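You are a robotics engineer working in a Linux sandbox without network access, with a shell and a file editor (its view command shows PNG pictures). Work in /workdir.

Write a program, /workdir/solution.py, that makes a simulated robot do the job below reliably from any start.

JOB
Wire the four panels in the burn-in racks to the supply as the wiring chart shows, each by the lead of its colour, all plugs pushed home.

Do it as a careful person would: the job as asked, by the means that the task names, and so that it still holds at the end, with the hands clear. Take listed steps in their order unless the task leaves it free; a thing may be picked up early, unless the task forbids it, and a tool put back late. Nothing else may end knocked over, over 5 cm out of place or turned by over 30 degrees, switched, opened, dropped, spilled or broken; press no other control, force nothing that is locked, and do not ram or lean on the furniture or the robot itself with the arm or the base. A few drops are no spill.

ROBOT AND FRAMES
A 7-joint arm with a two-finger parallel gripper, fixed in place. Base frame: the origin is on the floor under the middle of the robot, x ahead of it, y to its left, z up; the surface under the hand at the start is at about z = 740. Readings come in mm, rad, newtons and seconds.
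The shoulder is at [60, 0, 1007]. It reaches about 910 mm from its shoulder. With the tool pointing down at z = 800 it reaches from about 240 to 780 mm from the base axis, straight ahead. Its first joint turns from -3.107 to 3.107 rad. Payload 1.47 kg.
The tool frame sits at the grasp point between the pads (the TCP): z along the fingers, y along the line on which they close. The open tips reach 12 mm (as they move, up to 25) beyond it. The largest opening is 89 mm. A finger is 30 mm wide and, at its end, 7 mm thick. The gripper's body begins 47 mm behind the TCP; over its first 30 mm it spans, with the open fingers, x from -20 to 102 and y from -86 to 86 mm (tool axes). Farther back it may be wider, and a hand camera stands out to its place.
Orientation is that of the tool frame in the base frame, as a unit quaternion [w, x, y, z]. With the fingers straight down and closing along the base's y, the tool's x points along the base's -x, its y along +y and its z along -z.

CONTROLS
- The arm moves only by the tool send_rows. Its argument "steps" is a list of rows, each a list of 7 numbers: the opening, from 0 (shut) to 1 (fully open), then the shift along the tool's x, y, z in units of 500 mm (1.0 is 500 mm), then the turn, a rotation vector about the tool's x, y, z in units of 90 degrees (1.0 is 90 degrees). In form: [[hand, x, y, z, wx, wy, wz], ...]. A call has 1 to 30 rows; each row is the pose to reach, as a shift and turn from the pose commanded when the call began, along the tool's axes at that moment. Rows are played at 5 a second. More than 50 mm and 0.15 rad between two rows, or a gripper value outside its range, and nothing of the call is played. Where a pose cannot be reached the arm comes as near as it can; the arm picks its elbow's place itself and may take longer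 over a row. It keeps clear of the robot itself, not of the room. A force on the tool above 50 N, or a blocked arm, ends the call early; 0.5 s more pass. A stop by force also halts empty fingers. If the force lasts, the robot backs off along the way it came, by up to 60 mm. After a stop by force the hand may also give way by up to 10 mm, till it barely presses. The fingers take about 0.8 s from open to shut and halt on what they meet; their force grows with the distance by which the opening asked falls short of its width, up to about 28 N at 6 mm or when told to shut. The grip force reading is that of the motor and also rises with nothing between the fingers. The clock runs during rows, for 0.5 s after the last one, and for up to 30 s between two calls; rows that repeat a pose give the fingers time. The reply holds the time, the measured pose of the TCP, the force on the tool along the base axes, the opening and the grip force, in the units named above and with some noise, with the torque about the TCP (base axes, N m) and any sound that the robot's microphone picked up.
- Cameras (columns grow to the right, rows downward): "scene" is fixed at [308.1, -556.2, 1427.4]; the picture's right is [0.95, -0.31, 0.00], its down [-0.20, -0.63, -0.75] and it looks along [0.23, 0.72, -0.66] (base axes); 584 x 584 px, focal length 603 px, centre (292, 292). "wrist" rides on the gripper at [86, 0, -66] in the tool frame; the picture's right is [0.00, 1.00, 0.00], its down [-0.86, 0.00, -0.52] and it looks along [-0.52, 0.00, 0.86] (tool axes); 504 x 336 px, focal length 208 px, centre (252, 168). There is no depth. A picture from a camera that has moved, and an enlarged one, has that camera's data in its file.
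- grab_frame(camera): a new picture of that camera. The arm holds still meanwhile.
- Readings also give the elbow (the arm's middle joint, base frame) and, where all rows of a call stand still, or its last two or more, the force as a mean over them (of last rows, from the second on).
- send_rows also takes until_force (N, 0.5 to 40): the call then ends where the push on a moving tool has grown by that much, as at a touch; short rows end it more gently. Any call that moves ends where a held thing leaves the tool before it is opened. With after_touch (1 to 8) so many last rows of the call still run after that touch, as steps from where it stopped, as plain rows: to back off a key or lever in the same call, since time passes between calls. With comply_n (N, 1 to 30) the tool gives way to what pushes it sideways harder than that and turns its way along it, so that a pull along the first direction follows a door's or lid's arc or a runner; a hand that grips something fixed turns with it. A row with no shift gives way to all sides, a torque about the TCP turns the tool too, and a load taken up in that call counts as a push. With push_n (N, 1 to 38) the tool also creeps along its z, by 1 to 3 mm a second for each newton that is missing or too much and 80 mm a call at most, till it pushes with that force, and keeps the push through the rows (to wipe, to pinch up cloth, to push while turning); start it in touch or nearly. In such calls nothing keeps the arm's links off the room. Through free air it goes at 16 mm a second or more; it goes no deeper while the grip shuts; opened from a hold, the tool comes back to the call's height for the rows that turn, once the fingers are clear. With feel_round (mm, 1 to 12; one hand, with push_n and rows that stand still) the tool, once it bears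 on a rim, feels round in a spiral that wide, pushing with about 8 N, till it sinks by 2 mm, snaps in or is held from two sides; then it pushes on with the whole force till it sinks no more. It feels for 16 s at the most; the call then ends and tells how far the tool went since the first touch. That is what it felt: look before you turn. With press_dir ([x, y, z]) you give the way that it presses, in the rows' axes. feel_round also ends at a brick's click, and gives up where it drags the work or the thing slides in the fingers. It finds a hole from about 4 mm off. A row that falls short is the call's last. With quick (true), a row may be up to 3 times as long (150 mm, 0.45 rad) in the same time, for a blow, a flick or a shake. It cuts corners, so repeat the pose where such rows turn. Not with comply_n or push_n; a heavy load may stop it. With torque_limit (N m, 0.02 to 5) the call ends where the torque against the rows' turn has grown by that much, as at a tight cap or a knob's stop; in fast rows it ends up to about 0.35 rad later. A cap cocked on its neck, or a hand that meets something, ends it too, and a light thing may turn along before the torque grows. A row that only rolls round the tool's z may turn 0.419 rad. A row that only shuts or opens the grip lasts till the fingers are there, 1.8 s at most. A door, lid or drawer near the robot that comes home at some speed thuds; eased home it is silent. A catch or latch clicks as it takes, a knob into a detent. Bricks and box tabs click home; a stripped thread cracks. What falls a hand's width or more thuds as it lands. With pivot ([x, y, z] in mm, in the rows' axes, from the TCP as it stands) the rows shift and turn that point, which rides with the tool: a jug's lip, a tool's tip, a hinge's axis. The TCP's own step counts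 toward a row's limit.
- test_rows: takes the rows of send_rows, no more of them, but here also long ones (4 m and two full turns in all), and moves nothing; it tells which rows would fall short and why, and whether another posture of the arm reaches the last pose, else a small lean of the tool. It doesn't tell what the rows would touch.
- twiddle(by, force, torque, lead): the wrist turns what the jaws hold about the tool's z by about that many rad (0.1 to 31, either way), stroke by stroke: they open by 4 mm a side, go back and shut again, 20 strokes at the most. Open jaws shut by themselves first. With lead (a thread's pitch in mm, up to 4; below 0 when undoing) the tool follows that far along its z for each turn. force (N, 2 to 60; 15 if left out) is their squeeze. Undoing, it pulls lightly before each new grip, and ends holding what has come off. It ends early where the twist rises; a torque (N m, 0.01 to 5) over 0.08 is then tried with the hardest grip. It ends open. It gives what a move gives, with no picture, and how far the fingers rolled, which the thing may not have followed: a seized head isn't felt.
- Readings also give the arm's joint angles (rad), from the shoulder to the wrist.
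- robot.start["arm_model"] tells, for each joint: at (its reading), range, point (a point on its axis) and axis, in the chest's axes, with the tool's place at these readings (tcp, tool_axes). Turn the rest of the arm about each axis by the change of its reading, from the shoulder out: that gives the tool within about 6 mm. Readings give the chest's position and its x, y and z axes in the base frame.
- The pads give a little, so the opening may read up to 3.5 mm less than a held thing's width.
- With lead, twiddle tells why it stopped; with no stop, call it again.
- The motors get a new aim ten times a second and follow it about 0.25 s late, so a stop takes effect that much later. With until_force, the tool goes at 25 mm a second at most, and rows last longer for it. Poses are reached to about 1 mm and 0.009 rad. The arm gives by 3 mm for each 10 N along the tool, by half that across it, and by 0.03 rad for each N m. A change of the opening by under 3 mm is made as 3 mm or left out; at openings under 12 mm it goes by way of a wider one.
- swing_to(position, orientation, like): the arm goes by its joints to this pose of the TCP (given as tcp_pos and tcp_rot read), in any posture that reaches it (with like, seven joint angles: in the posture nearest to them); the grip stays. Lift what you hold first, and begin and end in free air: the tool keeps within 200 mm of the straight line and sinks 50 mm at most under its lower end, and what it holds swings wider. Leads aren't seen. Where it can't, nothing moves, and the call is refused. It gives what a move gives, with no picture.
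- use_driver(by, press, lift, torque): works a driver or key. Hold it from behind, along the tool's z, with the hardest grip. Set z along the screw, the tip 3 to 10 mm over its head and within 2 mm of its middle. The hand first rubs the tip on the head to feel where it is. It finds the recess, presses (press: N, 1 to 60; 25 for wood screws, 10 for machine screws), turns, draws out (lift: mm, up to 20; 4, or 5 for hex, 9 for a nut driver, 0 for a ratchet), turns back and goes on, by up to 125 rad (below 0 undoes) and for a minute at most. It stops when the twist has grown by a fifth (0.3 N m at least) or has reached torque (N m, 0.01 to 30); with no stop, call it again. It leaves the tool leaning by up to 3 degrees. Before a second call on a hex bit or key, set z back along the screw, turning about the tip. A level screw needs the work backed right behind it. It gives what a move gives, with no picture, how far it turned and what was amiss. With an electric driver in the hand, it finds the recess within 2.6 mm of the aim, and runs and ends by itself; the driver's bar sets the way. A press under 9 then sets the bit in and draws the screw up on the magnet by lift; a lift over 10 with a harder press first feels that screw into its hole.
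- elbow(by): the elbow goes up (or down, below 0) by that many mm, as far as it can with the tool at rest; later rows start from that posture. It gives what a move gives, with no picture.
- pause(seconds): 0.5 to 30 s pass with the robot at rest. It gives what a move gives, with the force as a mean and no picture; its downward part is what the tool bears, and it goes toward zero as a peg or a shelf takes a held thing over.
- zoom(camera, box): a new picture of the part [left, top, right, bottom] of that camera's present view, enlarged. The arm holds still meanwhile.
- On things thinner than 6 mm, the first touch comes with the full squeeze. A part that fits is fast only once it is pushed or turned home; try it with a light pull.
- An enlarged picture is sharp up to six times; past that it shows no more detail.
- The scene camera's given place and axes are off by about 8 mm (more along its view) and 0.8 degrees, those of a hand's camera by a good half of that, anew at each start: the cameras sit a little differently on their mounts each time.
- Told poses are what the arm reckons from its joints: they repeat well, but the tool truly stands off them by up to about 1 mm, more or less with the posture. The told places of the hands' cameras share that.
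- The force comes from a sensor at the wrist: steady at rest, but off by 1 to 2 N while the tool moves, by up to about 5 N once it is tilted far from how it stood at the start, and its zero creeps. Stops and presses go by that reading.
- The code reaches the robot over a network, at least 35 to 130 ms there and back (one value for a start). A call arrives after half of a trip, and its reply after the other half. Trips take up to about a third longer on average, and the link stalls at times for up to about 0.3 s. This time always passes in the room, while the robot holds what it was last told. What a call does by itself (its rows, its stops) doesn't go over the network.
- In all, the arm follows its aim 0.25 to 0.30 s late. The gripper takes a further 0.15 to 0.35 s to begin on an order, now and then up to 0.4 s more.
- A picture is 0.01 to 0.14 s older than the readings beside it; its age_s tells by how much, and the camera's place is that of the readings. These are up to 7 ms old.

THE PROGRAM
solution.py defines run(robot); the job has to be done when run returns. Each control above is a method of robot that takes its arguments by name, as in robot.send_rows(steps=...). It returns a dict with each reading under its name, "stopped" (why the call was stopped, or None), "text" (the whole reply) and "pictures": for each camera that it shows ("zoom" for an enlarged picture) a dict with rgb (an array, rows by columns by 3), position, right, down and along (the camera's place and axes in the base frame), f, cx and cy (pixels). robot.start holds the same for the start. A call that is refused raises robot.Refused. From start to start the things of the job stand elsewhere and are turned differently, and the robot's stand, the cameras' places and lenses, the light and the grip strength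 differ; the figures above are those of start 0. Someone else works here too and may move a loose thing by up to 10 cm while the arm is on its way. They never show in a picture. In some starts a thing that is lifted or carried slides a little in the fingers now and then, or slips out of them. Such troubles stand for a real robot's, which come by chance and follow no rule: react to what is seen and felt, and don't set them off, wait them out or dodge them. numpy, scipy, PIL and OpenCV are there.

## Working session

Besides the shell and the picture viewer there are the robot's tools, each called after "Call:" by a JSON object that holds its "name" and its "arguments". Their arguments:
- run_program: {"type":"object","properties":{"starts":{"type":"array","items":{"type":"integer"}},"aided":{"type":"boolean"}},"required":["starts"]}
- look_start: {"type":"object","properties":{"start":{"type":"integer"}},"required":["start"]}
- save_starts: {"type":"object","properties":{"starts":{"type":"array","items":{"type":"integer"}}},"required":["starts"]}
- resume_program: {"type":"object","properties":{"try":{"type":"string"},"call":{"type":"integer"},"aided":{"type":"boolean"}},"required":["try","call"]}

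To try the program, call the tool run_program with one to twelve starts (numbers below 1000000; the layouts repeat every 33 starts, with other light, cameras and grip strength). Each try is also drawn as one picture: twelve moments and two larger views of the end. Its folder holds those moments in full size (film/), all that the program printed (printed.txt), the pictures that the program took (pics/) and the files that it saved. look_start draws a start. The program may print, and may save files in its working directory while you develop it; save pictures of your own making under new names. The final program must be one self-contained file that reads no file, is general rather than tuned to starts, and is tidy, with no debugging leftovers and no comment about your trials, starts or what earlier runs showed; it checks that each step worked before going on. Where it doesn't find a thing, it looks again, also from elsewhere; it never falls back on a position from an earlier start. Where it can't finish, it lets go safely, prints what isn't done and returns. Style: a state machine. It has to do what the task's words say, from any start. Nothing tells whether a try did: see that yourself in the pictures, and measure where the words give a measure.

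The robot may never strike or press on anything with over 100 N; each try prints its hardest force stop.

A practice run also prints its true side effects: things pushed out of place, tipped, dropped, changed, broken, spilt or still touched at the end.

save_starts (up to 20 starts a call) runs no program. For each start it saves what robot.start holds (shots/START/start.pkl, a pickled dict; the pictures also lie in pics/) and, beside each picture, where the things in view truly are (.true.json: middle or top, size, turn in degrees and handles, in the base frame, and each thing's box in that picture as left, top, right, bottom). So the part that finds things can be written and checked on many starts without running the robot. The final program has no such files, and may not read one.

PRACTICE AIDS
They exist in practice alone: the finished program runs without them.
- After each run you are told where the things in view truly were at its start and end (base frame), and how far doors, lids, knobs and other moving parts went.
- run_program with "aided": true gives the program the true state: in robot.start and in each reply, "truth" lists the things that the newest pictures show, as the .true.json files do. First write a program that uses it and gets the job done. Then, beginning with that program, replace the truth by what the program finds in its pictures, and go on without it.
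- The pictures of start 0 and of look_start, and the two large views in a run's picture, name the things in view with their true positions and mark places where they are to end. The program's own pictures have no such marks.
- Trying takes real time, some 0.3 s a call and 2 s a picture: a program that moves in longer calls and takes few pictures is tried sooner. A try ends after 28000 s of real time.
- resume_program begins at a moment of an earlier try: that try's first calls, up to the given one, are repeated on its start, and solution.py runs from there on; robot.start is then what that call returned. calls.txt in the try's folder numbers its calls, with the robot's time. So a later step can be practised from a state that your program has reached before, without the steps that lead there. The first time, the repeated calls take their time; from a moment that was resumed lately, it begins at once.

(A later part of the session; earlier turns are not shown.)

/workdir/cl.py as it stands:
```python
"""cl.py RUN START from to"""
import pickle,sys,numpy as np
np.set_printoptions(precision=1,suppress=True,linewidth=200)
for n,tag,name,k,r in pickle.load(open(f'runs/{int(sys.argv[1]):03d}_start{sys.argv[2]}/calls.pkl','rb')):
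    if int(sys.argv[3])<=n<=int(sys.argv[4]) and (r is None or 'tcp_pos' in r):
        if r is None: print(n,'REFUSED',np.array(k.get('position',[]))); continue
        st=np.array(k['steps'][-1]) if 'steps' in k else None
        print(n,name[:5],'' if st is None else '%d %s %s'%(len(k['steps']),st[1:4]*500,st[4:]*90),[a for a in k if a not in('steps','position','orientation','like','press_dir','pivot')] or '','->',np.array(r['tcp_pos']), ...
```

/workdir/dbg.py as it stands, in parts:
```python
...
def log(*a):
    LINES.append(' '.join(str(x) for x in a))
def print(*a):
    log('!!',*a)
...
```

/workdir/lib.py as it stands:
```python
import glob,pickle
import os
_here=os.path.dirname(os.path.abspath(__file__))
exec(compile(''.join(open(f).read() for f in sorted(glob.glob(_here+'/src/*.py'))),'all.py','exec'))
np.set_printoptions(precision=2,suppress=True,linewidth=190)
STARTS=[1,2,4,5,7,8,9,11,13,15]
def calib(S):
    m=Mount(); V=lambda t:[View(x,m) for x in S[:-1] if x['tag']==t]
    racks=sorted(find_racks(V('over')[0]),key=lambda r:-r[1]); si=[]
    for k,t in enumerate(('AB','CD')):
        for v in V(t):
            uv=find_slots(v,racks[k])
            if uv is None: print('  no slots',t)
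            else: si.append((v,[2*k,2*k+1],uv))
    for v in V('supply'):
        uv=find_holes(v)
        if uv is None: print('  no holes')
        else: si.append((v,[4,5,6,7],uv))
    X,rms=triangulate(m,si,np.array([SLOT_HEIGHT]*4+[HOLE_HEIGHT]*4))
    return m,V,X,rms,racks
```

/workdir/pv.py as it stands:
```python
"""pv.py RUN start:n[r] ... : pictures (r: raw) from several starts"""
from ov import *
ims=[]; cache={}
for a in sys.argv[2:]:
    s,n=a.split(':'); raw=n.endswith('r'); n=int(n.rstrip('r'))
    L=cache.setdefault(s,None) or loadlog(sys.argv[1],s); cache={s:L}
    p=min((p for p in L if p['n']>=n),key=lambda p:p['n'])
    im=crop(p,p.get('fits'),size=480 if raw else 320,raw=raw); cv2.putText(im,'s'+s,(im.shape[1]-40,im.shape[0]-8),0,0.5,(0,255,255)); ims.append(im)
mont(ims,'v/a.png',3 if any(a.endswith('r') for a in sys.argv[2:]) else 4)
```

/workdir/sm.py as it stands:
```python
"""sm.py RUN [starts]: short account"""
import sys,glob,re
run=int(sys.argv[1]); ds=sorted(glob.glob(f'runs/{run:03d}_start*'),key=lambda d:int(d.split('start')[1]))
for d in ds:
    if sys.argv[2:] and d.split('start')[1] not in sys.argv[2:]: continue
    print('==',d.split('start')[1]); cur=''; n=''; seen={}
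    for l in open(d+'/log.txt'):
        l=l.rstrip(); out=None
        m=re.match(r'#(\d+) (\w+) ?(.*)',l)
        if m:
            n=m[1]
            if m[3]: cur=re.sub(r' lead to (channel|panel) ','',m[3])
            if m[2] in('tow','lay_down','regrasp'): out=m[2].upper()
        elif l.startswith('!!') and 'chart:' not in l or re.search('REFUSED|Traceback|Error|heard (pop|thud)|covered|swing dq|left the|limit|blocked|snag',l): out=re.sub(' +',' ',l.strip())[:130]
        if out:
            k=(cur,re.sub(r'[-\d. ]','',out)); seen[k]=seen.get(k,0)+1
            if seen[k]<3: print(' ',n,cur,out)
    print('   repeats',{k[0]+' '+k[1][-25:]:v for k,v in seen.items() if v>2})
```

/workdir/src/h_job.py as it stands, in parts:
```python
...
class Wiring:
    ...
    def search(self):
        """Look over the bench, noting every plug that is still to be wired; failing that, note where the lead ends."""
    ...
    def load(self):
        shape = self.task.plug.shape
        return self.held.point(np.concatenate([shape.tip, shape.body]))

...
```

Call:
{"name": "run_program", "arguments": {"starts": [40,41,45,46,47,49,52,66,68,70,75,77], "aided": true}}

```text
start 40: the program ran to its end; ended at 521 s after 396 calls; force stops 0; side effects: none; picture: runs/032_start40/film.png
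truly, at the start (base frame, mm): red test lead middle [477.0, 47.0, 743.0]; flat red plug middle [466.0, -212.0, 746.0], turned -120.0 degrees; round red plug middle [460.0, 307.0, 746.0], turned -11.0 degrees; yellow test lead middle [468.0, 235.0, 742.0]; flat yellow plug middle [525.0, 487.0, 746.0], turned -117.0 degrees; round yellow plug middle [410.0, -17.0, 746.0], turned -9.0 degrees; blue test lead middle [560.0, 36.0, 742.0]; flat blue plug middle [534.0, -223.0, 746.0], turned -100.0 degrees; round blue plug middle [587.0, 297.0, 746.0], turned -4.0 degrees; white test lead middle [539.0, 156.0, 743.0]; flat white plug middle [525.0, 416.0, 746.0], turned -115.0 degrees; round white plug middle [554.0, -106.0, 747.0], turned -29.0 degrees
truly, at the end (base frame, mm): red test lead middle [592.0, 24.0, 797.0]; flat red plug middle [685.0, -125.0, 789.0], turned 90.0 degrees; round red plug middle [642.0, 58.0, 780.0], turned -110.0 degrees; yellow test lead middle [601.0, 288.0, 794.0]; flat yellow plug middle [685.0, 485.0, 789.0], turned 91.0 degrees; round yellow plug middle [642.0, 106.0, 780.0], turned 103.0 degrees; blue test lead middle [597.0, -34.0, 784.0]; flat blue plug middle [685.0, -207.0, 789.0], turned 90.0 degrees; round blue plug middle [642.0, 154.0, 780.0], turned -84.0 degrees; white test lead middle [590.0, 255.0, 788.0]; flat white plug middle [686.0, 403.0, 789.0], turned 90.0 degrees; round white plug middle [642.0, 202.0, 781.0], turned 55.0 degrees
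done 8 fails [0, 0, 0, 0, 0, 0, 0, 0] calls 396 clock 521.0 cpu 31

start 41: the program ran to its end; ended at 655 s after 484 calls; force stops 0; side effects: none; picture: runs/032_start41/film.png
truly, at the start (base frame, mm): red test lead middle [461.0, 91.0, 742.0]; flat red plug middle [478.0, -169.0, 746.0], turned -102.0 degrees; round red plug middle [443.0, 353.0, 746.0], turned 6.0 degrees; yellow test lead middle [555.0, 288.0, 743.0]; flat yellow plug middle [497.0, 541.0, 746.0], turned -76.0 degrees; round yellow plug middle [614.0, 33.0, 746.0], turned 13.0 degrees; blue test lead middle [563.0, 44.0, 743.0]; flat blue plug middle [542.0, -216.0, 746.0], turned -116.0 degrees; round blue plug middle [585.0, 305.0, 746.0], turned -1.0 degrees; white test lead middle [559.0, 172.0, 743.0]; flat white plug middle [565.0, 431.0, 746.0], turned -122.0 degrees; round white plug middle [563.0, -89.0, 746.0], turned -14.0 degrees
truly, at the end (base frame, mm): red test lead middle [567.0, -68.0, 792.0]; flat red plug middle [685.0, -125.0, 789.0], turned 90.0 degrees; round red plug middle [642.0, 58.0, 780.0], turned -79.0 degrees; yellow test lead middle [602.0, 297.0, 794.0]; flat yellow plug middle [685.0, 485.0, 789.0], turned -90.0 degrees; round yellow plug middle [642.0, 106.0, 780.0], turned -93.0 degrees; blue test lead middle [594.0, -37.0, 790.0]; flat blue plug middle [685.0, -207.0, 789.0], turned 90.0 degrees; round blue plug middle [642.0, 154.0, 780.0], turned -84.0 degrees; white test lead middle [568.0, 319.0, 777.0]; flat white plug middle [685.0, 403.0, 789.0], turned 90.0 degrees; round white plug middle [642.0, 202.0, 780.0], turned 100.0 degrees
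done 8 fails [3, 0, 0, 0, 0, 1, 0, 0] calls 484 clock 654.8 cpu 41

start 45: the program ran to its end; ended at 1398 s after 957 calls; force stops 0; side effects: none; picture: runs/032_start45/film.png
truly, at the start (base frame, mm): red test lead middle [426.0, 78.0, 742.0]; flat red plug middle [463.0, -180.0, 746.0], turned -98.0 degrees; round red plug middle [389.0, 337.0, 746.0], turned 10.0 degrees; yellow test lead middle [523.0, -2.0, 743.0]; flat yellow plug middle [582.0, 251.0, 746.0], turned -88.0 degrees; round yellow plug middle [467.0, -257.0, 746.0], turned -9.0 degrees; blue test lead middle [527.0, -32.0, 742.0]; flat blue plug middle [529.0, -291.0, 746.0], turned -94.0 degrees; round blue plug middle [522.0, 228.0, 746.0], turned 3.0 degrees; white test lead middle [546.0, 187.0, 743.0]; flat white plug middle [523.0, 445.0, 746.0], turned -88.0 degrees; round white plug middle [553.0, -72.0, 746.0], turned -13.0 degrees
truly, at the end (base frame, mm): red test lead middle [564.0, -109.0, 792.0]; flat red plug middle [685.0, -175.0, 789.0], turned 90.0 degrees; round red plug middle [642.0, 8.0, 780.0], turned -88.0 degrees; yellow test lead middle [607.0, 245.0, 776.0]; flat yellow plug middle [685.0, 435.0, 789.0], turned -89.0 degrees; round yellow plug middle [642.0, 57.0, 780.0], turned 109.0 degrees; blue test lead middle [607.0, -60.0, 790.0]; flat blue plug middle [685.0, -256.0, 789.0], turned 89.0 degrees; round blue plug middle [642.0, 104.0, 780.0], turned -82.0 degrees; white test lead middle [610.0, 231.0, 775.0]; flat white plug middle [686.0, 353.0, 790.0], turned 88.0 degrees; round white plug middle [642.0, 152.0, 780.0], turned 84.0 degrees
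done 8 fails [0, 0, 0, 0, 0, 21, 1, 0] calls 957 clock 1397.7 cpu 151

start 46: the program ran to its end; ended at 713 s after 511 calls; force stops 2, the hardest at 50 N; side effects: none; picture: runs/032_start46/film.png
truly, at the start (base frame, mm): red test lead middle [455.0, 160.0, 742.0]; flat red plug middle [454.0, -100.0, 746.0], turned -104.0 degrees; round red plug middle [423.0, 415.0, 746.0], turned 35.0 degrees; yellow test lead middle [494.0, 229.0, 743.0]; flat yellow plug middle [458.0, 485.0, 746.0], turned -91.0 degrees; round yellow plug middle [594.0, -2.0, 746.0], turned 18.0 degrees; blue test lead middle [494.0, 99.0, 743.0]; flat blue plug middle [493.0, -160.0, 746.0], turned -145.0 degrees; round blue plug middle [446.0, 353.0, 746.0], turned 4.0 degrees; white test lead middle [546.0, 29.0, 742.0]; flat white plug middle [567.0, 289.0, 746.0], turned -117.0 degrees; round white plug middle [523.0, -233.0, 746.0], turned -6.0 degrees
truly, at the end (base frame, mm): red test lead middle [565.0, -48.0, 786.0]; flat red plug middle [686.0, -124.0, 791.0], turned -90.0 degrees; round red plug middle [642.0, 58.0, 780.0], turned 77.0 degrees; yellow test lead middle [600.0, 319.0, 780.0]; flat yellow plug middle [685.0, 486.0, 789.0], turned 91.0 degrees; round yellow plug middle [639.0, 107.0, 780.0], turned -122.0 degrees; blue test lead middle [619.0, -15.0, 776.0]; flat blue plug middle [685.0, -206.0, 789.0], turned 91.0 degrees; round blue plug middle [642.0, 154.0, 780.0], turned -82.0 degrees; white test lead middle [586.0, 264.0, 784.0]; flat white plug middle [685.0, 403.0, 789.0], turned 90.0 degrees; round white plug middle [642.0, 202.0, 780.0], turned 88.0 degrees
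done 8 fails [0, 0, 0, 0, 0, 3, 0, 0] calls 511 clock 713.3 cpu 43

start 47: the program ran to its end; ended at 684 s after 506 calls; force stops 0; side effects: none; picture: runs/032_start47/film.png
truly, at the start (base frame, mm): red test lead middle [549.0, 11.0, 744.0]; flat red plug middle [537.0, -247.0, 746.0], turned -90.0 degrees; round red plug middle [587.0, 265.0, 746.0], turned 168.0 degrees; yellow test lead middle [573.0, 269.0, 743.0]; flat yellow plug middle [533.0, 526.0, 746.0], turned -149.0 degrees; round yellow plug middle [594.0, 13.0, 746.0], turned -14.0 degrees; blue test lead middle [511.0, 56.0, 742.0]; flat blue plug middle [495.0, -204.0, 746.0], turned -128.0 degrees; round blue plug middle [526.0, 318.0, 746.0], turned -2.0 degrees; white test lead middle [537.0, 159.0, 742.0]; flat white plug middle [533.0, 420.0, 746.0], turned -96.0 degrees; round white plug middle [542.0, -103.0, 746.0], turned 4.0 degrees
truly, at the end (base frame, mm): red test lead middle [622.0, 19.0, 779.0]; flat red plug middle [685.0, -125.0, 789.0], turned 90.0 degrees; round red plug middle [642.0, 58.0, 780.0], turned -100.0 degrees; yellow test lead middle [608.0, 293.0, 782.0]; flat yellow plug middle [685.0, 484.0, 789.0], turned 91.0 degrees; round yellow plug middle [642.0, 106.0, 780.0], turned 106.0 degrees; blue test lead middle [611.0, -32.0, 779.0]; flat blue plug middle [685.0, -207.0, 789.0], turned 90.0 degrees; round blue plug middle [642.0, 154.0, 780.0], turned -79.0 degrees; white test lead middle [614.0, 248.0, 782.0]; flat white plug middle [686.0, 403.0, 790.0], turned 90.0 degrees; round white plug middle [642.0, 201.0, 780.0], turned 97.0 degrees
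done 8 fails [0, 1, 0, 0, 0, 0, 0, 3] calls 506 clock 684.2 cpu 43

start 49: the program ran to its end; ended at 795 s after 556 calls; force stops 0; side effects: none; picture: runs/032_start49/film.png
truly, at the start (base frame, mm): red test lead middle [467.0, 59.0, 742.0]; flat red plug middle [474.0, -202.0, 746.0], turned -104.0 degrees; round red plug middle [460.0, 321.0, 746.0], turned 3.0 degrees; yellow test lead middle [506.0, 167.0, 742.0]; flat yellow plug middle [510.0, 428.0, 746.0], turned -144.0 degrees; round yellow plug middle [503.0, -95.0, 746.0], turned 1.0 degrees; blue test lead middle [574.0, -3.0, 743.0]; flat blue plug middle [511.0, -255.0, 746.0], turned -160.0 degrees; round blue plug middle [631.0, 253.0, 746.0], turned -5.0 degrees; white test lead middle [574.0, 240.0, 742.0]; flat white plug middle [556.0, 500.0, 746.0], turned -110.0 degrees; round white plug middle [594.0, -21.0, 746.0], turned 4.0 degrees
truly, at the end (base frame, mm): red test lead middle [569.0, -68.0, 786.0]; flat red plug middle [685.0, -125.0, 789.0], turned 90.0 degrees; round red plug middle [642.0, 58.0, 780.0], turned -86.0 degrees; yellow test lead middle [604.0, 305.0, 784.0]; flat yellow plug middle [686.0, 485.0, 789.0], turned 91.0 degrees; round yellow plug middle [642.0, 106.0, 780.0], turned 97.0 degrees; blue test lead middle [619.0, -39.0, 777.0]; flat blue plug middle [686.0, -207.0, 790.0], turned 90.0 degrees; round blue plug middle [642.0, 154.0, 780.0], turned -90.0 degrees; white test lead middle [568.0, 308.0, 784.0]; flat white plug middle [686.0, 403.0, 789.0], turned 91.0 degrees; round white plug middle [642.0, 202.0, 780.0], turned 115.0 degrees
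done 8 fails [0, 4, 0, 0, 0, 1, 0, 0] calls 556 clock 794.7 cpu 45

start 52: the program ran to its end; ended at 689 s after 506 calls; force stops 0; side effects: none; picture: runs/032_start52/film.png
truly, at the start (base frame, mm): red test lead middle [446.0, 52.0, 742.0]; flat red plug middle [428.0, -208.0, 746.0], turned -134.0 degrees; round red plug middle [428.0, 310.0, 746.0], turned 21.0 degrees; yellow test lead middle [480.0, 183.0, 742.0]; flat yellow plug middle [475.0, 444.0, 746.0], turned -113.0 degrees; round yellow plug middle [486.0, -79.0, 746.0], turned 3.0 degrees; blue test lead middle [539.0, 30.0, 743.0]; flat blue plug middle [500.0, -228.0, 746.0], turned -152.0 degrees; round blue plug middle [579.0, 289.0, 747.0], turned -44.0 degrees; white test lead middle [564.0, 264.0, 742.0]; flat white plug middle [532.0, 523.0, 746.0], turned -102.0 degrees; round white plug middle [596.0, 4.0, 746.0], turned 9.0 degrees
truly, at the end (base frame, mm): red test lead middle [591.0, -76.0, 779.0]; flat red plug middle [685.0, -125.0, 789.0], turned 90.0 degrees; round red plug middle [642.0, 58.0, 780.0], turned -68.0 degrees; yellow test lead middle [603.0, 305.0, 793.0]; flat yellow plug middle [685.0, 485.0, 789.0], turned 90.0 degrees; round yellow plug middle [642.0, 106.0, 780.0], turned 93.0 degrees; blue test lead middle [603.0, -18.0, 786.0]; flat blue plug middle [685.0, -207.0, 789.0], turned 89.0 degrees; round blue plug middle [642.0, 154.0, 779.0], turned -74.0 degrees; white test lead middle [594.0, 263.0, 781.0]; flat white plug middle [685.0, 403.0, 789.0], turned 91.0 degrees; round white plug middle [642.0, 202.0, 780.0], turned -91.0 degrees
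done 8 fails [0, 0, 1, 0, 0, 1, 0, 1] calls 506 clock 689.4 cpu 39

start 66: the program ran to its end; ended at 660 s after 489 calls; force stops 0; side effects: none; picture: runs/032_start66/film.png
truly, at the start (base frame, mm): red test lead middle [572.0, 33.0, 742.0]; flat red plug middle [533.0, -225.0, 746.0], turned -122.0 degrees; round red plug middle [609.0, 292.0, 746.0], turned -7.0 degrees; yellow test lead middle [483.0, 270.0, 742.0]; flat yellow plug middle [523.0, 527.0, 746.0], turned -150.0 degrees; round yellow plug middle [442.0, 11.0, 746.0], turned -7.0 degrees; blue test lead middle [481.0, 99.0, 742.0]; flat blue plug middle [430.0, -157.0, 746.0], turned -135.0 degrees; round blue plug middle [532.0, 356.0, 746.0], turned -10.0 degrees; white test lead middle [595.0, 209.0, 743.0]; flat white plug middle [566.0, 465.0, 746.0], turned 15.0 degrees; round white plug middle [677.0, -38.0, 746.0], turned -160.0 degrees
truly, at the end (base frame, mm): red test lead middle [613.0, 28.0, 792.0]; flat red plug middle [686.0, -124.0, 790.0], turned 90.0 degrees; round red plug middle [642.0, 58.0, 780.0], turned -116.0 degrees; yellow test lead middle [625.0, 303.0, 800.0]; flat yellow plug middle [684.0, 485.0, 790.0], turned -91.0 degrees; round yellow plug middle [642.0, 106.0, 780.0], turned 87.0 degrees; blue test lead middle [599.0, -33.0, 784.0]; flat blue plug middle [685.0, -206.0, 789.0], turned 90.0 degrees; round blue plug middle [642.0, 154.0, 780.0], turned -91.0 degrees; white test lead middle [600.0, 245.0, 788.0]; flat white plug middle [685.0, 403.0, 789.0], turned -89.0 degrees; round white plug middle [642.0, 202.0, 780.0], turned -89.0 degrees
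done 8 fails [0, 0, 0, 0, 1, 0, 0, 0] calls 489 clock 660.3 cpu 36

start 68: the program ran to its end; ended at 527 s after 384 calls; force stops 0; side effects: none; picture: runs/032_start68/film.png
truly, at the start (base frame, mm): red test lead middle [439.0, 38.0, 742.0]; flat red plug middle [447.0, -223.0, 746.0], turned -104.0 degrees; round red plug middle [430.0, 300.0, 746.0], turned 4.0 degrees; yellow test lead middle [474.0, 180.0, 742.0]; flat yellow plug middle [462.0, 439.0, 746.0], turned -102.0 degrees; round yellow plug middle [497.0, -79.0, 746.0], turned 5.0 degrees; blue test lead middle [538.0, 97.0, 743.0]; flat blue plug middle [518.0, -155.0, 746.0], turned -82.0 degrees; round blue plug middle [542.0, 344.0, 746.0], turned 12.0 degrees; white test lead middle [554.0, 182.0, 742.0]; flat white plug middle [550.0, 443.0, 746.0], turned -103.0 degrees; round white plug middle [559.0, -80.0, 746.0], turned 3.0 degrees
truly, at the end (base frame, mm): red test lead middle [565.0, -99.0, 786.0]; flat red plug middle [686.0, -174.0, 791.0], turned -90.0 degrees; round red plug middle [642.0, 8.0, 780.0], turned -88.0 degrees; yellow test lead middle [609.0, 248.0, 791.0]; flat yellow plug middle [685.0, 435.0, 789.0], turned 90.0 degrees; round yellow plug middle [642.0, 56.0, 780.0], turned 108.0 degrees; blue test lead middle [623.0, -54.0, 776.0]; flat blue plug middle [685.0, -256.0, 789.0], turned 91.0 degrees; round blue plug middle [642.0, 104.0, 780.0], turned -82.0 degrees; white test lead middle [586.0, 216.0, 780.0]; flat white plug middle [685.0, 354.0, 789.0], turned 90.0 degrees; round white plug middle [642.0, 152.0, 780.0], turned 97.0 degrees
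done 8 fails [0, 0, 0, 0, 0, 0, 0, 0] calls 384 clock 527.3 cpu 32

start 70: the program ran to its end; ended at 650 s after 490 calls; force stops 0; side effects: none; picture: runs/032_start70/film.png
truly, at the start (base frame, mm): red test lead middle [494.0, -10.0, 743.0]; flat red plug middle [543.0, -266.0, 746.0], turned 102.0 degrees; round red plug middle [454.0, 247.0, 746.0], turned 0.0 degrees; yellow test lead middle [479.0, 66.0, 742.0]; flat yellow plug middle [494.0, 326.0, 746.0], turned -115.0 degrees; round yellow plug middle [471.0, -195.0, 746.0], turned -1.0 degrees; blue test lead middle [520.0, 163.0, 744.0]; flat blue plug middle [550.0, -95.0, 747.0], turned 12.0 degrees; round blue plug middle [517.0, 425.0, 746.0], turned -179.0 degrees; white test lead middle [575.0, 216.0, 742.0]; flat white plug middle [565.0, 476.0, 746.0], turned -116.0 degrees; round white plug middle [585.0, -46.0, 746.0], turned 4.0 degrees
truly, at the end (base frame, mm): red test lead middle [590.0, 17.0, 795.0]; flat red plug middle [685.0, -125.0, 789.0], turned 89.0 degrees; round red plug middle [642.0, 59.0, 780.0], turned 84.0 degrees; yellow test lead middle [600.0, 296.0, 803.0]; flat yellow plug middle [686.0, 485.0, 789.0], turned 90.0 degrees; round yellow plug middle [642.0, 107.0, 779.0], turned 108.0 degrees; blue test lead middle [597.0, -24.0, 792.0]; flat blue plug middle [685.0, -207.0, 789.0], turned 89.0 degrees; round blue plug middle [642.0, 154.0, 780.0], turned 90.0 degrees; white test lead middle [594.0, 264.0, 785.0]; flat white plug middle [685.0, 403.0, 789.0], turned 91.0 degrees; round white plug middle [642.0, 201.0, 780.0], turned 92.0 degrees
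done 8 fails [0, 0, 0, 0, 0, 3, 0, 1] calls 490 clock 650.4 cpu 41

start 75: the program ran to its end; ended at 531 s after 393 calls; force stops 0; side effects: none; picture: runs/032_start75/film.png
truly, at the start (base frame, mm): red test lead middle [520.0, -35.0, 744.0]; flat red plug middle [455.0, -284.0, 746.0], turned -144.0 degrees; round red plug middle [593.0, 216.0, 746.0], turned -46.0 degrees; yellow test lead middle [485.0, 209.0, 742.0]; flat yellow plug middle [526.0, 466.0, 746.0], turned -150.0 degrees; round yellow plug middle [444.0, -50.0, 746.0], turned -8.0 degrees; blue test lead middle [512.0, 27.0, 742.0]; flat blue plug middle [518.0, -232.0, 746.0], turned -81.0 degrees; round blue plug middle [508.0, 288.0, 746.0], turned 3.0 degrees; white test lead middle [581.0, 166.0, 742.0]; flat white plug middle [567.0, 426.0, 746.0], turned 85.0 degrees; round white plug middle [597.0, -96.0, 746.0], turned 5.0 degrees
truly, at the end (base frame, mm): red test lead middle [599.0, -25.0, 793.0]; flat red plug middle [685.0, -175.0, 789.0], turned 89.0 degrees; round red plug middle [642.0, 8.0, 780.0], turned -86.0 degrees; yellow test lead middle [606.0, 245.0, 791.0]; flat yellow plug middle [685.0, 435.0, 789.0], turned 91.0 degrees; round yellow plug middle [642.0, 56.0, 780.0], turned 99.0 degrees; blue test lead middle [596.0, -71.0, 794.0]; flat blue plug middle [685.0, -257.0, 789.0], turned 89.0 degrees; round blue plug middle [642.0, 104.0, 780.0], turned -80.0 degrees; white test lead middle [607.0, 198.0, 788.0]; flat white plug middle [685.0, 353.0, 789.0], turned 89.0 degrees; round white plug middle [642.0, 152.0, 780.0], turned 92.0 degrees
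done 8 fails [0, 0, 0, 0, 0, 0, 0, 0] calls 393 clock 531.0 cpu 31

start 77: the program ran to its end; ended at 566 s after 427 calls; force stops 0; side effects: none; picture: runs/032_start77/film.png
truly, at the start (base frame, mm): red test lead middle [418.0, 145.0, 742.0]; flat red plug middle [376.0, -113.0, 746.0], turned -116.0 degrees; round red plug middle [460.0, 403.0, 746.0], turned -7.0 degrees; yellow test lead middle [461.0, 219.0, 742.0]; flat yellow plug middle [487.0, 479.0, 746.0], turned -148.0 degrees; round yellow plug middle [435.0, -42.0, 746.0], turned -4.0 degrees; blue test lead middle [504.0, 91.0, 742.0]; flat blue plug middle [490.0, -169.0, 746.0], turned -129.0 degrees; round blue plug middle [519.0, 353.0, 746.0], turned -2.0 degrees; white test lead middle [587.0, 225.0, 742.0]; flat white plug middle [531.0, 479.0, 746.0], turned -106.0 degrees; round white plug middle [644.0, -32.0, 746.0], turned 14.0 degrees
truly, at the end (base frame, mm): red test lead middle [564.0, -63.0, 798.0]; flat red plug middle [685.0, -125.0, 789.0], turned 91.0 degrees; round red plug middle [642.0, 58.0, 780.0], turned -79.0 degrees; yellow test lead middle [603.0, 303.0, 791.0]; flat yellow plug middle [685.0, 485.0, 789.0], turned 91.0 degrees; round yellow plug middle [642.0, 106.0, 780.0], turned 93.0 degrees; blue test lead middle [601.0, -16.0, 790.0]; flat blue plug middle [685.0, -207.0, 789.0], turned 90.0 degrees; round blue plug middle [642.0, 154.0, 780.0], turned -79.0 degrees; white test lead middle [591.0, 250.0, 786.0]; flat white plug middle [685.0, 403.0, 789.0], turned -89.0 degrees; round white plug middle [642.0, 202.0, 780.0], turned 76.0 degrees
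done 8 fails [0, 0, 0, 0, 0, 0, 0, 1] calls 427 clock 565.8 cpu 34
```

```bash
cd /workdir; python sm.py 32 | grep -v 'swing dq' | cut -c1-140; grep '   out' runs/032_start46/log.txt;  grep '   out red' runs/032_start68/log.txt; grep -n -A1 '^#[0-9]* insert' runs/032_start46/log.txt | grep -v '^--' | cut -c1-140
```

```text
== 40
   repeats {}
== 41
  48 yellow3 TOW
  48 yellow3 !! tow: there is no good place to draw the plug to
  101 yellow3 TOW
  133 yellow3 !! tow: the fingers missed the lead
  328 whiteB !! release: a lead holds the hand back
   repeats {'yellow3 TOW': 3, 'redC #swingdq[][]': 4}
== 45
  240 whiteB LAY_DOWN
  267 whiteB LAY_DOWN
  283 whiteB TOW
  368 whiteB TOW
  604 whiteB !! tow: the fingers missed the lead
  619 blueD !! locate: what lies there does not look like a plug
   repeats {'whiteB LAY_DOWN': 14, 'whiteB TOW': 7, 'whiteB #swingdq[][]': 5}
== 46
  232 whiteB #242 heard None stopped in row 4: the force on the tool passed its limit at 50 N (the readings are from after the stop); the co
  232 whiteB !! grasp: a move ended early: stopped in row 4: the force on the tool passed its limit at 50 N (the readings are from after the
  242 whiteB LAY_DOWN
  242 whiteB #243 heard None the force on the tool passed its limit at 50 N (the readings are from after the stop); the commanded pose is no
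  242 whiteB !! lay_down: a move ended early: the force on the tool passed its limit at 50 N (the readings are from after the stop); the com
  243 whiteB LAY_DOWN
  243 whiteB #245 heard pop [1.5, -2.1, -1.3]
  251 whiteB !! inspect: the yellow lead to panel A has come out
  331 whiteB TOW
   repeats {}
== 47
  90 blue2 LAY_DOWN
  356 redC LAY_DOWN
  388 redC #389 heard thud the held thing left the tool; the commanded pose is now the measured one [0.2, 0.0, 0.1]
  388 redC !! carry: a move ended early: the held thing left the tool; the commanded pose is now the measured one
  404 redC TOW
   repeats {'redC #swingdq[][]': 3}
== 49
  80 blue2 TOW
  115 blue2 TOW
  140 blue2 !! locate: the plug there is the lead's other end
  381 whiteB LAY_DOWN
   repeats {'blue2 TOW': 3, 'redC #swingdq[][]': 3}
== 52
  122 white1 LAY_DOWN
  265 whiteB LAY_DOWN
  395 redC !! insert: the plug did not snap in; it stayed -0.0 mm short
  417 redC LAY_DOWN
   repeats {}
== 66
  204 yellowA #233 heard None stopped in row 1: the arm was blocked (hand on something outside); the commanded pose is now the measured one 
  204 yellowA !! insert: the plug did not snap in; it stayed -2.9 mm short
  243 yellowA #250 heard None stopped in row 1: the arm was blocked (hand on something outside); the commanded pose is now the measured one 
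  257 yellowA LAY_DOWN
   repeats {'redC #swingdq[][]': 4}
== 68
   repeats {}
== 70
  230 whiteB !! grasp: the plug has moved
  301 whiteB LAY_DOWN
  318 whiteB TOW
  384 redC covered
  395 redC TOW
   repeats {}
== 75
   repeats {}
== 77
  336 redC LAY_DOWN
   repeats {}
   out yellow lead to channel 3 2.415344332650889 [640.0, 108.0, 780.0]
   out blue lead to channel 2 -0.8344018198145862 [642.0, 154.0, 780.0]
   out white lead to channel 1 -0.48846763526227926 [642.0, 202.0, 780.0]
   out red lead to channel 4 -0.4335136358031397 [642.0, 58.0, 780.0]
   out yellow lead to panel A None [549.0, 558.0, 750.0]
   out yellow lead to channel 3 2.602319325503059 [639.0, 107.0, 780.0]
   out blue lead to channel 2 -0.3897027261551345 [642.0, 154.0, 780.0]
   out white lead to channel 1 -0.5968369452842178 [642.0, 202.0, 780.0]
   out red lead to channel 4 -0.4067379599481751 [642.0, 58.0, 780.0]
   out yellow lead to panel A -0.32474447806362144 [685.0, 486.0, 789.0]
   out white lead to panel B 0.27126836028548956 [685.0, 403.0, 789.0]
   out blue lead to panel D -1.047382836909037 [685.0, -206.0, 789.0]
   out red lead to panel C 1.8682377501183964 [686.0, -124.0, 791.0]
   out red lead to channel 4 -0.09780728088876109 [642.0, 8.0, 780.0]
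   out red lead to panel C 1.4508168370339263 [686.0, -174.0, 791.0]
16:#62 insert 
17-      press [-0.2 -0.6  0. ] [-0.1 -0.1  0.2] ['snap']
31:#94 insert 
32-      press [ 1.3 -1.  -0.8] [ 0.1 -0.  -0.1] ['snap']
46:#141 insert 
47-      press [ 0.1 -0.3 -0.7] [-0.   0.  -0.1] ['snap']
60:#174 insert 
61-      press [ 0.7 -0.5 -0.3] [0.1 0.3 0.3] ['snap']
75:#209 insert 
76-      press [ 1.3 -0.7  0.9] [-0.   0.2  0.2] ['snap']
137:#305 insert 
138-      press [ 0.9 -0.8  0.8] [-0.1  0.2 -0.2] ['snap']
159:#384 insert 
160-      press [ 1.4 -0.7  0.6] [0.  0.1 0. ] ['snap']
174:#422 insert 
175-      press [-0.9 -0.4  0.2] [0.  0.2 0.1] ['snap']
189:#460 insert 
190-      press [-2.2  0.1  0.3] [-0.2 -0.   0.1] ['snap']
```

```bash
cd /workdir && f(){ awk -v a=$3 -v b=$4 '/^#[0-9]+ /{n=substr($1,2)+0} n>=a&&n<=b' runs/$1_start$2/log.txt | grep -v recover | cut -c1-130; }; f 032 46 220 250; python cl.py 32 46 238 250 | cut -c1-170;  python cl.py 32 46 468 475| cut -c1-170; python cl.py 32 66 222 257 | cut -c1-170; f 032 45 228 400 | grep -v 'fit\|shut\|^#[0-9]* grasp'; python - <<'E'
import pickle
L=pickle.load(open('runs/032_start46/log.pkl','rb'))
print([(p['n'],p['truth']['round yellow plug']['centre']) for p in L if 'round yellow plug' in p['truth'] and p['n']>60][::3])
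E
```

```text
#222 release 
#224 locate white lead to panel B
   crowded
   at [573.6 332.7 746. ] yaw 63 ([574.0, 331.0, 746.0], 145.0) 15.0 tilt 55
#232 grasp 
      fit#238 flat 15.0 0.62 0.85 [ 0.1 -0.2  0. ] [-0.   0.  -0.4]
      shut 15.2 tips 3.6
      #242 heard None stopped in row 4: the force on the tool passed its limit at 50 N (the readings are from after the stop); the
   width 15.2
!! grasp: a move ended early: stopped in row 4: the force on the tool passed its limit at 50 N (the readings are from after the st
#242 lay_down 
   lay [500.  522.7 746. ] 103 3
      #243 heard None the force on the tool passed its limit at 50 N (the readings are from after the stop); the commanded pose is
!! lay_down: a move ended early: the force on the tool passed its limit at 50 N (the readings are from after the stop); the comman
#243 lay_down 
   lay [500.  522.7 746. ] 103 3
      #245 heard pop  [1.5, -2.1, -1.3]
239 send_ 3 [-6.6  0.   4.6] [0. 0. 0.] ['until_force'] -> [569.1 323.9 775.4] [0.  0.5 1.4] 26.4  
240 send_ 2 [-4.9  0.   3.4] [0. 0. 0.]  -> [568.9 324.  770.4] [-0.7  0.1  1.5] 26.4  
241 send_ 3 [0. 0. 0.] [0. 0. 0.]  -> [569.2 323.7 769.4] [0.2 0.  1.6] 15.2  
242 send_ 4 [ 32.8   0.  -22.9] [0. 0. 0.]  -> [570.1 323.1 809.7] [-0.3  0.4  1.3] 15.2  stopped in row 4: the force on the tool passe
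243 swing   -> [571.6 324.5 836.4] [-0.2  0.7  1.1] 15.2  the force on the tool passed its limit at 50 
244 swing   -> [571.1 324.8 911.2] [0.6 0.5 0.6] 15.2  
245 swing   -> [532.5 383.  910.8] [ 1.5 -2.1 -1.3] 15.2 pop 
246 swing   -> [531.3 386.6 814.7] [-0.3  1.7  0.5] 15.2  
247 send_ 4 [ 4.1  0.  46. ] [0. 0. 0.]  -> [523.  425.2 791.6] [-0.2  1.2  0.1] 15.2  
248 send_ 7 [45.1  0.  78.3] [0. 0. 0.]  -> [502.3 513.1 784.1] [0.2 0.3 0.1] 15.2  
249 send_ 5 [-11.1   0.    7.7] [0. 0. 0.] ['until_force'] -> [502.  512.8 774.3] [0.2 1.1 1.2] 15.2  stopped in row 5: the force on the tool chang
250 send_ 3 [0. 0. 0.] [0. 0. 0.]  -> [502.  512.8 774.2] [0.2 1.6 0.5] 30.0  
468 send_ 1 [1.9 0.6 3. ] [0. 0. 0.]  -> [ 685.8 -144.   804.1] [-0.9  1.  13.8] 14.9  
469 send_ 1 [1.8 0.6 3. ] [0. 0. 0.]  -> [ 685.8 -144.1  803.9] [-4.4  1.6 19.8] 14.9  
470 send_ 1 [1.6 1.8 3.1] [0. 0. 0.]  -> [ 685.4 -143.8  800.8] [ 0.1  1.4 18.3] 14.9 snap 
471 send_ 1 [ -5.6  -3.5 -11.6] [0. 0. 0.]  -> [ 685.7 -143.6  801.1] [1.5 1.1 2.9] 14.9  
472 send_ 3 [0. 0. 0.] [0. 0. 0.]  -> [ 685.3 -143.9  801. ] [0.7 0.7 1.8] 26.7  
473 send_ 26 [  -0.9   -0.  -129.9] [0. 0. 0.] ['until_force'] -> [ 685.3 -208.4  913.4] [0.9 0.7 1.5] 26.7  
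474 swing   -> [ 678.9 -202.3  926.3] [0.1 1.2 0.5] 26.7  
475 swing   -> [ 611.3 -195.   899.1] [ 0.8 -0.3  0.7] 26.7  
222 send_ 1 [0. 0. 0.] [0. 0. 0.]  -> [685.5 467.4 800.3] [-0.3  0.6  1.4] 15.1  
223 send_ 1 [ 1.9 -0.   2.9] [0. 0. 0.]  -> [685.6 467.3 800.2] [-2.9 -1.5  5.5] 15.1  
224 send_ 1 [2.5 0.9 2.5] [0. 0. 0.]  -> [685.6 467.2 800.1] [-5.3 -3.4  8.9] 15.1  
225 send_ 1 [3.  1.8 2.1] [0. 0. 0.]  -> [685.3 467.  799.8] [-1.6 -0.9 10.8] 15.1  
226 send_ 1 [2.3 0.5 2.6] [0. 0. 0.]  -> [685.5 467.  799.7] [-3.6 -2.5 14.2] 15.1  
227 send_ 1 [2.8 1.2 2.3] [0. 0. 0.]  -> [685.3 466.8 799.4] [-0.5  0.  16.7] 15.1  
228 send_ 1 [2.1 0.1 2.8] [0. 0. 0.]  -> [685.3 466.7 799.2] [-3.6 -2.  20.7] 15.1  
229 send_ 1 [2.6 1.2 2.4] [0. 0. 0.]  -> [685.4 466.7 798.8] [-4.6 -1.9 23.6] 15.1  
230 send_ 1 [2.6 1.5 2.4] [0. 0. 0.]  -> [685.3 466.6 798.7] [-3.9 -1.1 26. ] 15.1  
231 send_ 1 [2.4 1.3 2.6] [0. 0. 0.]  -> [684.8 466.6 798.1] [-2.6 -0.1 27.9] 15.1  
232 send_ 1 [2.1 0.8 2.8] [0. 0. 0.]  -> [684.6 466.5 796.5] [-1.3 -0.4 29.6] 16.8  
233 send_ 1 [2.2 0.3 2.7] [0. 0. 0.]  -> [684.7 466.5 796.5] [-3.4 -2.   2.9] 16.8  stopped in row 1: the arm was blocked (hand o
234 send_ 1 [2.7 1.2 2.3] [0. 0. 0.]  -> [684.6 466.5 796.5] [-3.3 -1.2  6.1] 16.8  
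235 send_ 1 [2.5 1.2 2.5] [0. 0. 0.]  -> [684.6 466.3 796.4] [-2.  -0.5  8.8] 16.8  
236 send_ 1 [2.3 0.7 2.6] [0. 0. 0.]  -> [684.6 466.3 796.4] [-3.  -0.5 11.6] 16.8  
237 send_ 1 [2.3 1.  2.6] [0. 0. 0.]  -> [684.6 466.2 796.4] [-4.2 -2.4 16. ] 16.8  
238 send_ 1 [2.8 1.5 2.2] [0. 0. 0.]  -> [684.5 466.1 796.3] [-2.7 -1.5 18.2] 16.8  
239 send_ 1 [2.6 1.  2.4] [0. 0. 0.]  -> [684.4 466.  796.3] [-1.5 -0.9 21.9] 16.8  
240 send_ 1 [2.4 0.5 2.5] [0. 0. 0.]  -> [684.3 465.8 796.1] [-2.  -0.6 24.8] 16.8  
241 send_ 1 [2.3 0.7 2.6] [0. 0. 0.]  -> [684.2 465.8 796.1] [-6.5 -3.7 29.7] 16.8  
242 send_ 1 [3.1 2.3 1.9] [0. 0. 0.]  -> [684.1 465.6 796.1] [-0.5 -0.5 30.3] 16.8  
243 send_ 1 [-22.   -9.4 -21.8] [0. 0. 0.]  -> [684.5 466.3 796.3] [-1.3  0.6  2.2] 16.8  
244 send_ 1 [-3.3  0.1 -3.8] [0. 0. 0.]  -> [684.5 466.3 796.4] [ 2.8  3.2 -3.5] 16.8  
245 send_ 1 [-3.9 -1.3 -3.2] [0. 0. 0.]  -> [684.6 466.3 796.3] [ 4.6  3.9 -8.4] 16.8  
246 send_ 1 [-4.1 -2.  -3. ] [0. 0. 0.]  -> [684.8 466.5 796.5] [  0.4  -0.9 -15.2] 16.8  
247 send_ 1 [-2.9 -0.5 -4.1] [0. 0. 0.]  -> [684.8 466.5 796.5] [  1.8  -1.1 -15.3] 16.8  
248 send_ 1 [-2.8 -1.  -4.1] [0. 0. 0.]  -> [684.9 466.5 796.6] [  4.    1.1 -15.9] 16.8  
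249 send_ 1 [-3.4 -1.7 -3.6] [0. 0. 0.]  -> [685.1 466.6 796.8] [  2.7   0.4 -15.3] 16.8  
250 send_ 1 [-3.2 -1.3 -3.8] [0. 0. 0.]  -> [685.1 466.8 797.2] [-0.7 -2.5 -8.1] 16.8  stopped in row 1: the arm was blocked (hand o
251 send_ 1 [-2.3  0.1 -4.5] [0. 0. 0.]  -> [685.1 466.8 797.2] [  4.1   1.4 -12.7] 16.8  
252 send_ 1 [-3.4 -1.7 -3.7] [0. 0. 0.]  -> [685.2 466.8 797.7] [  1.9  -0.5 -13.6] 16.1  
253 send_ 1 [-2.8 -0.9 -4.1] [0. 0. 0.]  -> [685.3 466.8 797.7] [  6.2   3.5 -16.8] 16.1  
254 send_ 1 [-3.9 -2.4 -3.3] [0. 0. 0.]  -> [685.8 467.  797.9] [  1.5   1.  -15.2] 16.1  
255 send_ 1 [-3.3 -0.7 -3.8] [0. 0. 0.]  -> [685.8 467.  797.9] [  4.8   4.3 -16.4] 15.6  
256 send_ 1 [-4.2 -1.9 -3.1] [0. 0. 0.]  -> [696.8 471.4 845.9] [ 1.9 -0.3  8.5] 15.1  
257 send_ 1 [-12.8  -4.9 -13.7] [0. 0. 0.]  -> [696.3 470.4 847.1] [-0.3 -0.1 -0.3] 15.1  
   width 14.7
#240 lay_down 
   lay [527.5 465.8 746. ] 69 2
#247 locate white lead to panel B
   at [528.1 465.6 746. ] yaw 67 ([526.0, 467.0, 746.0], -39.0) 15.0 tilt None
   width 15.2
#267 lay_down 
   lay [528.1 465.6 746. ] 67 2
#274 locate white lead to panel B
   at [528.8 466.  746. ] yaw 65 ([527.0, 467.0, 746.0], -40.0) 15.0 tilt None
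#283 tow white lead to panel B
   pinch [515.3 433.4 765.8] plug [528.8 466.  746. ]
   to [480.  393.4 768. ] [499.1 421.8 746. ]
   pinched 3.3 [515.6 433.2 765.3] 27.8
#303 search white lead to panel B
#308 locate white lead to panel B
   at [496.2 427.7 746. ] yaw 61 ([494.0, 429.0, 746.0], -46.0) 15.0 tilt None
   width 14.7
#325 lay_down 
   lay [496.2 427.7 746. ] 61 2
#332 locate white lead to panel B
   at [496.1 428.9 746. ] yaw 57 ([494.0, 430.0, 746.0], -52.0) 15.0 tilt None
   width 14.7
#352 lay_down 
   lay [496.1 428.9 746. ] 57 2
#359 locate white lead to panel B
   at [496.5 429.6 746. ] yaw 55 ([494.0, 431.0, 746.0], -53.0) 15.0 tilt None
#368 tow white lead to panel B
   pinch [475.4 396.2 765.8] plug [496.5 429.6 746. ]
   to [440.  356.2 768. ] [463.5 386.7 746. ]
   pinched 3.3 [475.6 396.6 765.7] 28.0
#388 search white lead to panel B
#393 locate white lead to panel B
   at [461.2 389.3 746. ] yaw 52 ([459.0, 391.0, 746.0], -53.0) 15.0 tilt None
   width 15.2
[(61, [624.0, 107.0, 881.0]), (81, [642.0, 106.0, 781.0]), (93, [642.0, 106.0, 781.0]), (115, [642.0, 106.0, 781.0]), (124, [642.0, 106.0, 781.0]), (131, [642.0, 106.0, 781.0]), (157, [642.0, 106.0, 781.0]), (164, [642.0, 106.0, 781.0]), (190, [642.0, 106.0, 780.0]), (197, [642.0, 106.0, 780.0]), (209, [642.0, 106.0, 780.0]), (232, [642.0, 106.0, 780.0]), (260, [640.0, 108.0, 780.0]), (267, [640.0, 108.0, 780.0]), (282, [640.0, 108.0, 780.0]), (287, [640.0, 108.0, 780.0]), (298, [640.0, 108.0, 780.0]), (328, [639.0, 107.0, 780.0]), (333, [639.0, 107.0, 780.0]), (354, [639.0, 107.0, 780.0]), (360, [639.0, 107.0, 780.0]), (375, [639.0, 107.0, 780.0]), (404, [639.0, 107.0, 780.0]), (411, [639.0, 107.0, 780.0]), (422, [639.0, 107.0, 780.0]), (443, [639.0, 107.0, 780.0]), (458, [639.0, 107.0, 780.0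]), (482, [639.0, 107.0, 780.0]), (489, [639.0, 107.0, 780.0]), (500, [639.0, 107.0, 780.0])]
```

```bash
cd /workdir && grep -h '   out' runs/029*/log.txt runs/031*/log.txt runs/032*/log.txt | python -c "
import sys,re,numpy as np
R=[];F=[]
for l in sys.stdin:
    m=re.search(r'(channel|panel) \w (\S+) \[(.*)\]',l)
    if not m or m[2]=='None': print(l.strip()); continue
    c=[float(x) for x in m[3].split(',')]
    (R if m[1]=='channel' else F).append((float(m[2]),c[0]%50 if m[1]=='channel' else c[2]))
for A in (R,F):
    A=np.array(A)
    for v in np.unique(A[:,1]): a=A[A[:,1]==v,0]; print(v,len(a),np.round(np.percentile(a,[0,5,50,95,100]),1))
"; python pv.py 32 46:228r 46:232r 46:238r 45:238r 41:326r 66:215r; head -3 runs/032_start45/log.txt; cat sim.py; python cl.py 32 41 328 342 | cut -c1-150
```

```text
out yellow lead to panel A None [549.0, 558.0, 750.0]
39.0 1 [2.6 2.6 2.6 2.6 2.6]
40.0 1 [2.4 2.4 2.4 2.4 2.4]
41.0 2 [0.7 0.7 1.  1.2 1.3]
42.0 124 [-1.3 -0.8 -0.1  0.7  2.4]
789.0 107 [-3.2 -2.  -0.2  1.3  2.5]
790.0 15 [-4.8 -2.8  0.2  2.6  3.4]
791.0 2 [1.5 1.5 1.7 1.8 1.9]
#0 survey 
!! chart: A yellow 3, B white 1, C red 4, D blue 2
   mount [ 2.9 -0.4  3.1] [array([655.2,  53.3, 778.7]), array([687.5, 433.1, 773.9])]
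from lib import *
class FakeRobot:
    class Refused(Exception): pass
    def __init__(s): s.start=pickle.load(open('shots/0/start.pkl','rb'))
def station(dx=0,dy=0):
    W=Wiring(FakeRobot()); o=np.array([dx,dy,0.])
    racks=[Pose(np.array([686,444,775.5])+o,np.eye(3)),Pose(np.array([686,-166,775.5])+o,np.eye(3))]
    sup=Pose(np.array([655,130,780.])+o,np.eye(3)); W.furnish(racks,sup)
    R=turn([0,1,0],90)@turn([1,0,0],90); T={}
    for n,y,c,h in zip('ABCD',(485,403,-125,-207),('yellow','white','red','blue'),(106,202,58,154)):
        r=Task(c+'R',c,'round',Pose(np.array([655,h,780.])+o,np.eye(3))); f=Task(n,c,'flat',Pose(np.array([686,y,775.5])+o,R),other_end=r); r.other_end=f
        T[n]=f; T[n.lower()]=r
    return W,T
def put(arm,pose,opening):
    arm.aim=arm.pose=pose; arm.joints=arm.chain.solve(pose); arm.opening=opening
def tiltof(plan): return round(np.degrees(np.arccos(min(1,-plan.grip.axes[2,2]))))
328 send_ 1 [-7.9 -2.7 -7.9] [0. 0. 0.]  -> [684.7 374.9 796.9] [1.8 1.6 2.4] 14.7  
329 send_ 3 [0. 0. 0.] [0. 0. 0.]  -> [684.2 374.5 796.6] [-0.1  0.   0.1] 27.2  
330 send_ 26 [  -8.5    0.  -127.4] [0. 0. 0.] ['until_force'] -> [684.  372.7 815. ] [-0.4  0.2  2.8] 27.2  stopped in row 6: the force on the tool c
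331 send_ 6 [ 3.3 -0.2  7.9] [-0.1 -0.3  0. ]  -> [684.7 374.8 805.3] [0.  0.1 0. ] 27.2  
332 send_ 25 [  -2.8    0.  -119.1] [0. 0. 0.] ['until_force'] -> [684.1 373.1 813.3] [ 0.7  1.7 -0.2] 27.2  stopped in row 5: the force on the tool c
333 send_ 6 [ 2.8 -0.1  6.2] [0.2 0.4 0.2]  -> [684.5 373.4 806.2] [-0.2  0.1  0.3] 27.2  
334 send_ 25 [  -2.8    0.  -119.1] [0. 0. 0.] ['until_force'] -> [684.5 372.3 815. ] [-0.2  0.6  2. ] 27.2  stopped in row 5: the force on the tool c
335 send_ 6 [3.  0.3 8.1] [-0.  -0.3 -0.1]  -> [684.4 373.5 805.3] [-0.1  0.1  0.3] 27.2  
336 send_ 25 [  -2.8    0.  -119.1] [0. 0. 0.] ['until_force'] -> [684.7 373.1 813.5] [-0.6  1.6  0.8] 27.2  stopped in row 5: the force on the tool c
337 send_ 6 [2.9 0.5 6.4] [-0.1  0.2 -0.1]  -> [684.1 373.3 805.7] [-0.2  0.   0.5] 27.2  
338 send_ 25 [  -2.8    0.  -119.1] [0. 0. 0.] ['until_force'] -> [683.9 373.  813.1] [ 0.4  1.5 -0.2] 27.2  stopped in row 5: the force on the tool c
339 send_ 6 [ 2.6 -0.3  6.1] [0.2 0.2 0.3]  -> [684.4 373.3 806.5] [0.  0.1 0.3] 27.2  
340 send_ 3 [0. 0. 0.] [0. 0. 0.]  -> [684.6 373.3 806.7] [0.  0.1 0.3] 27.2  
341 send_ 3 [-17.1   0.1 -24.6] [0. 0. 0.] ['until_force'] -> [684.4 373.7 837.4] [-0.1 -0.1  0.2] 27.2  
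342 send_ 8 [  0.9  52.7 -49.2] [0. 0. 0.] ['until_force'] -> [631.1 345.1 876.9] [-0.1  0.1  0.1] 27.2  
```

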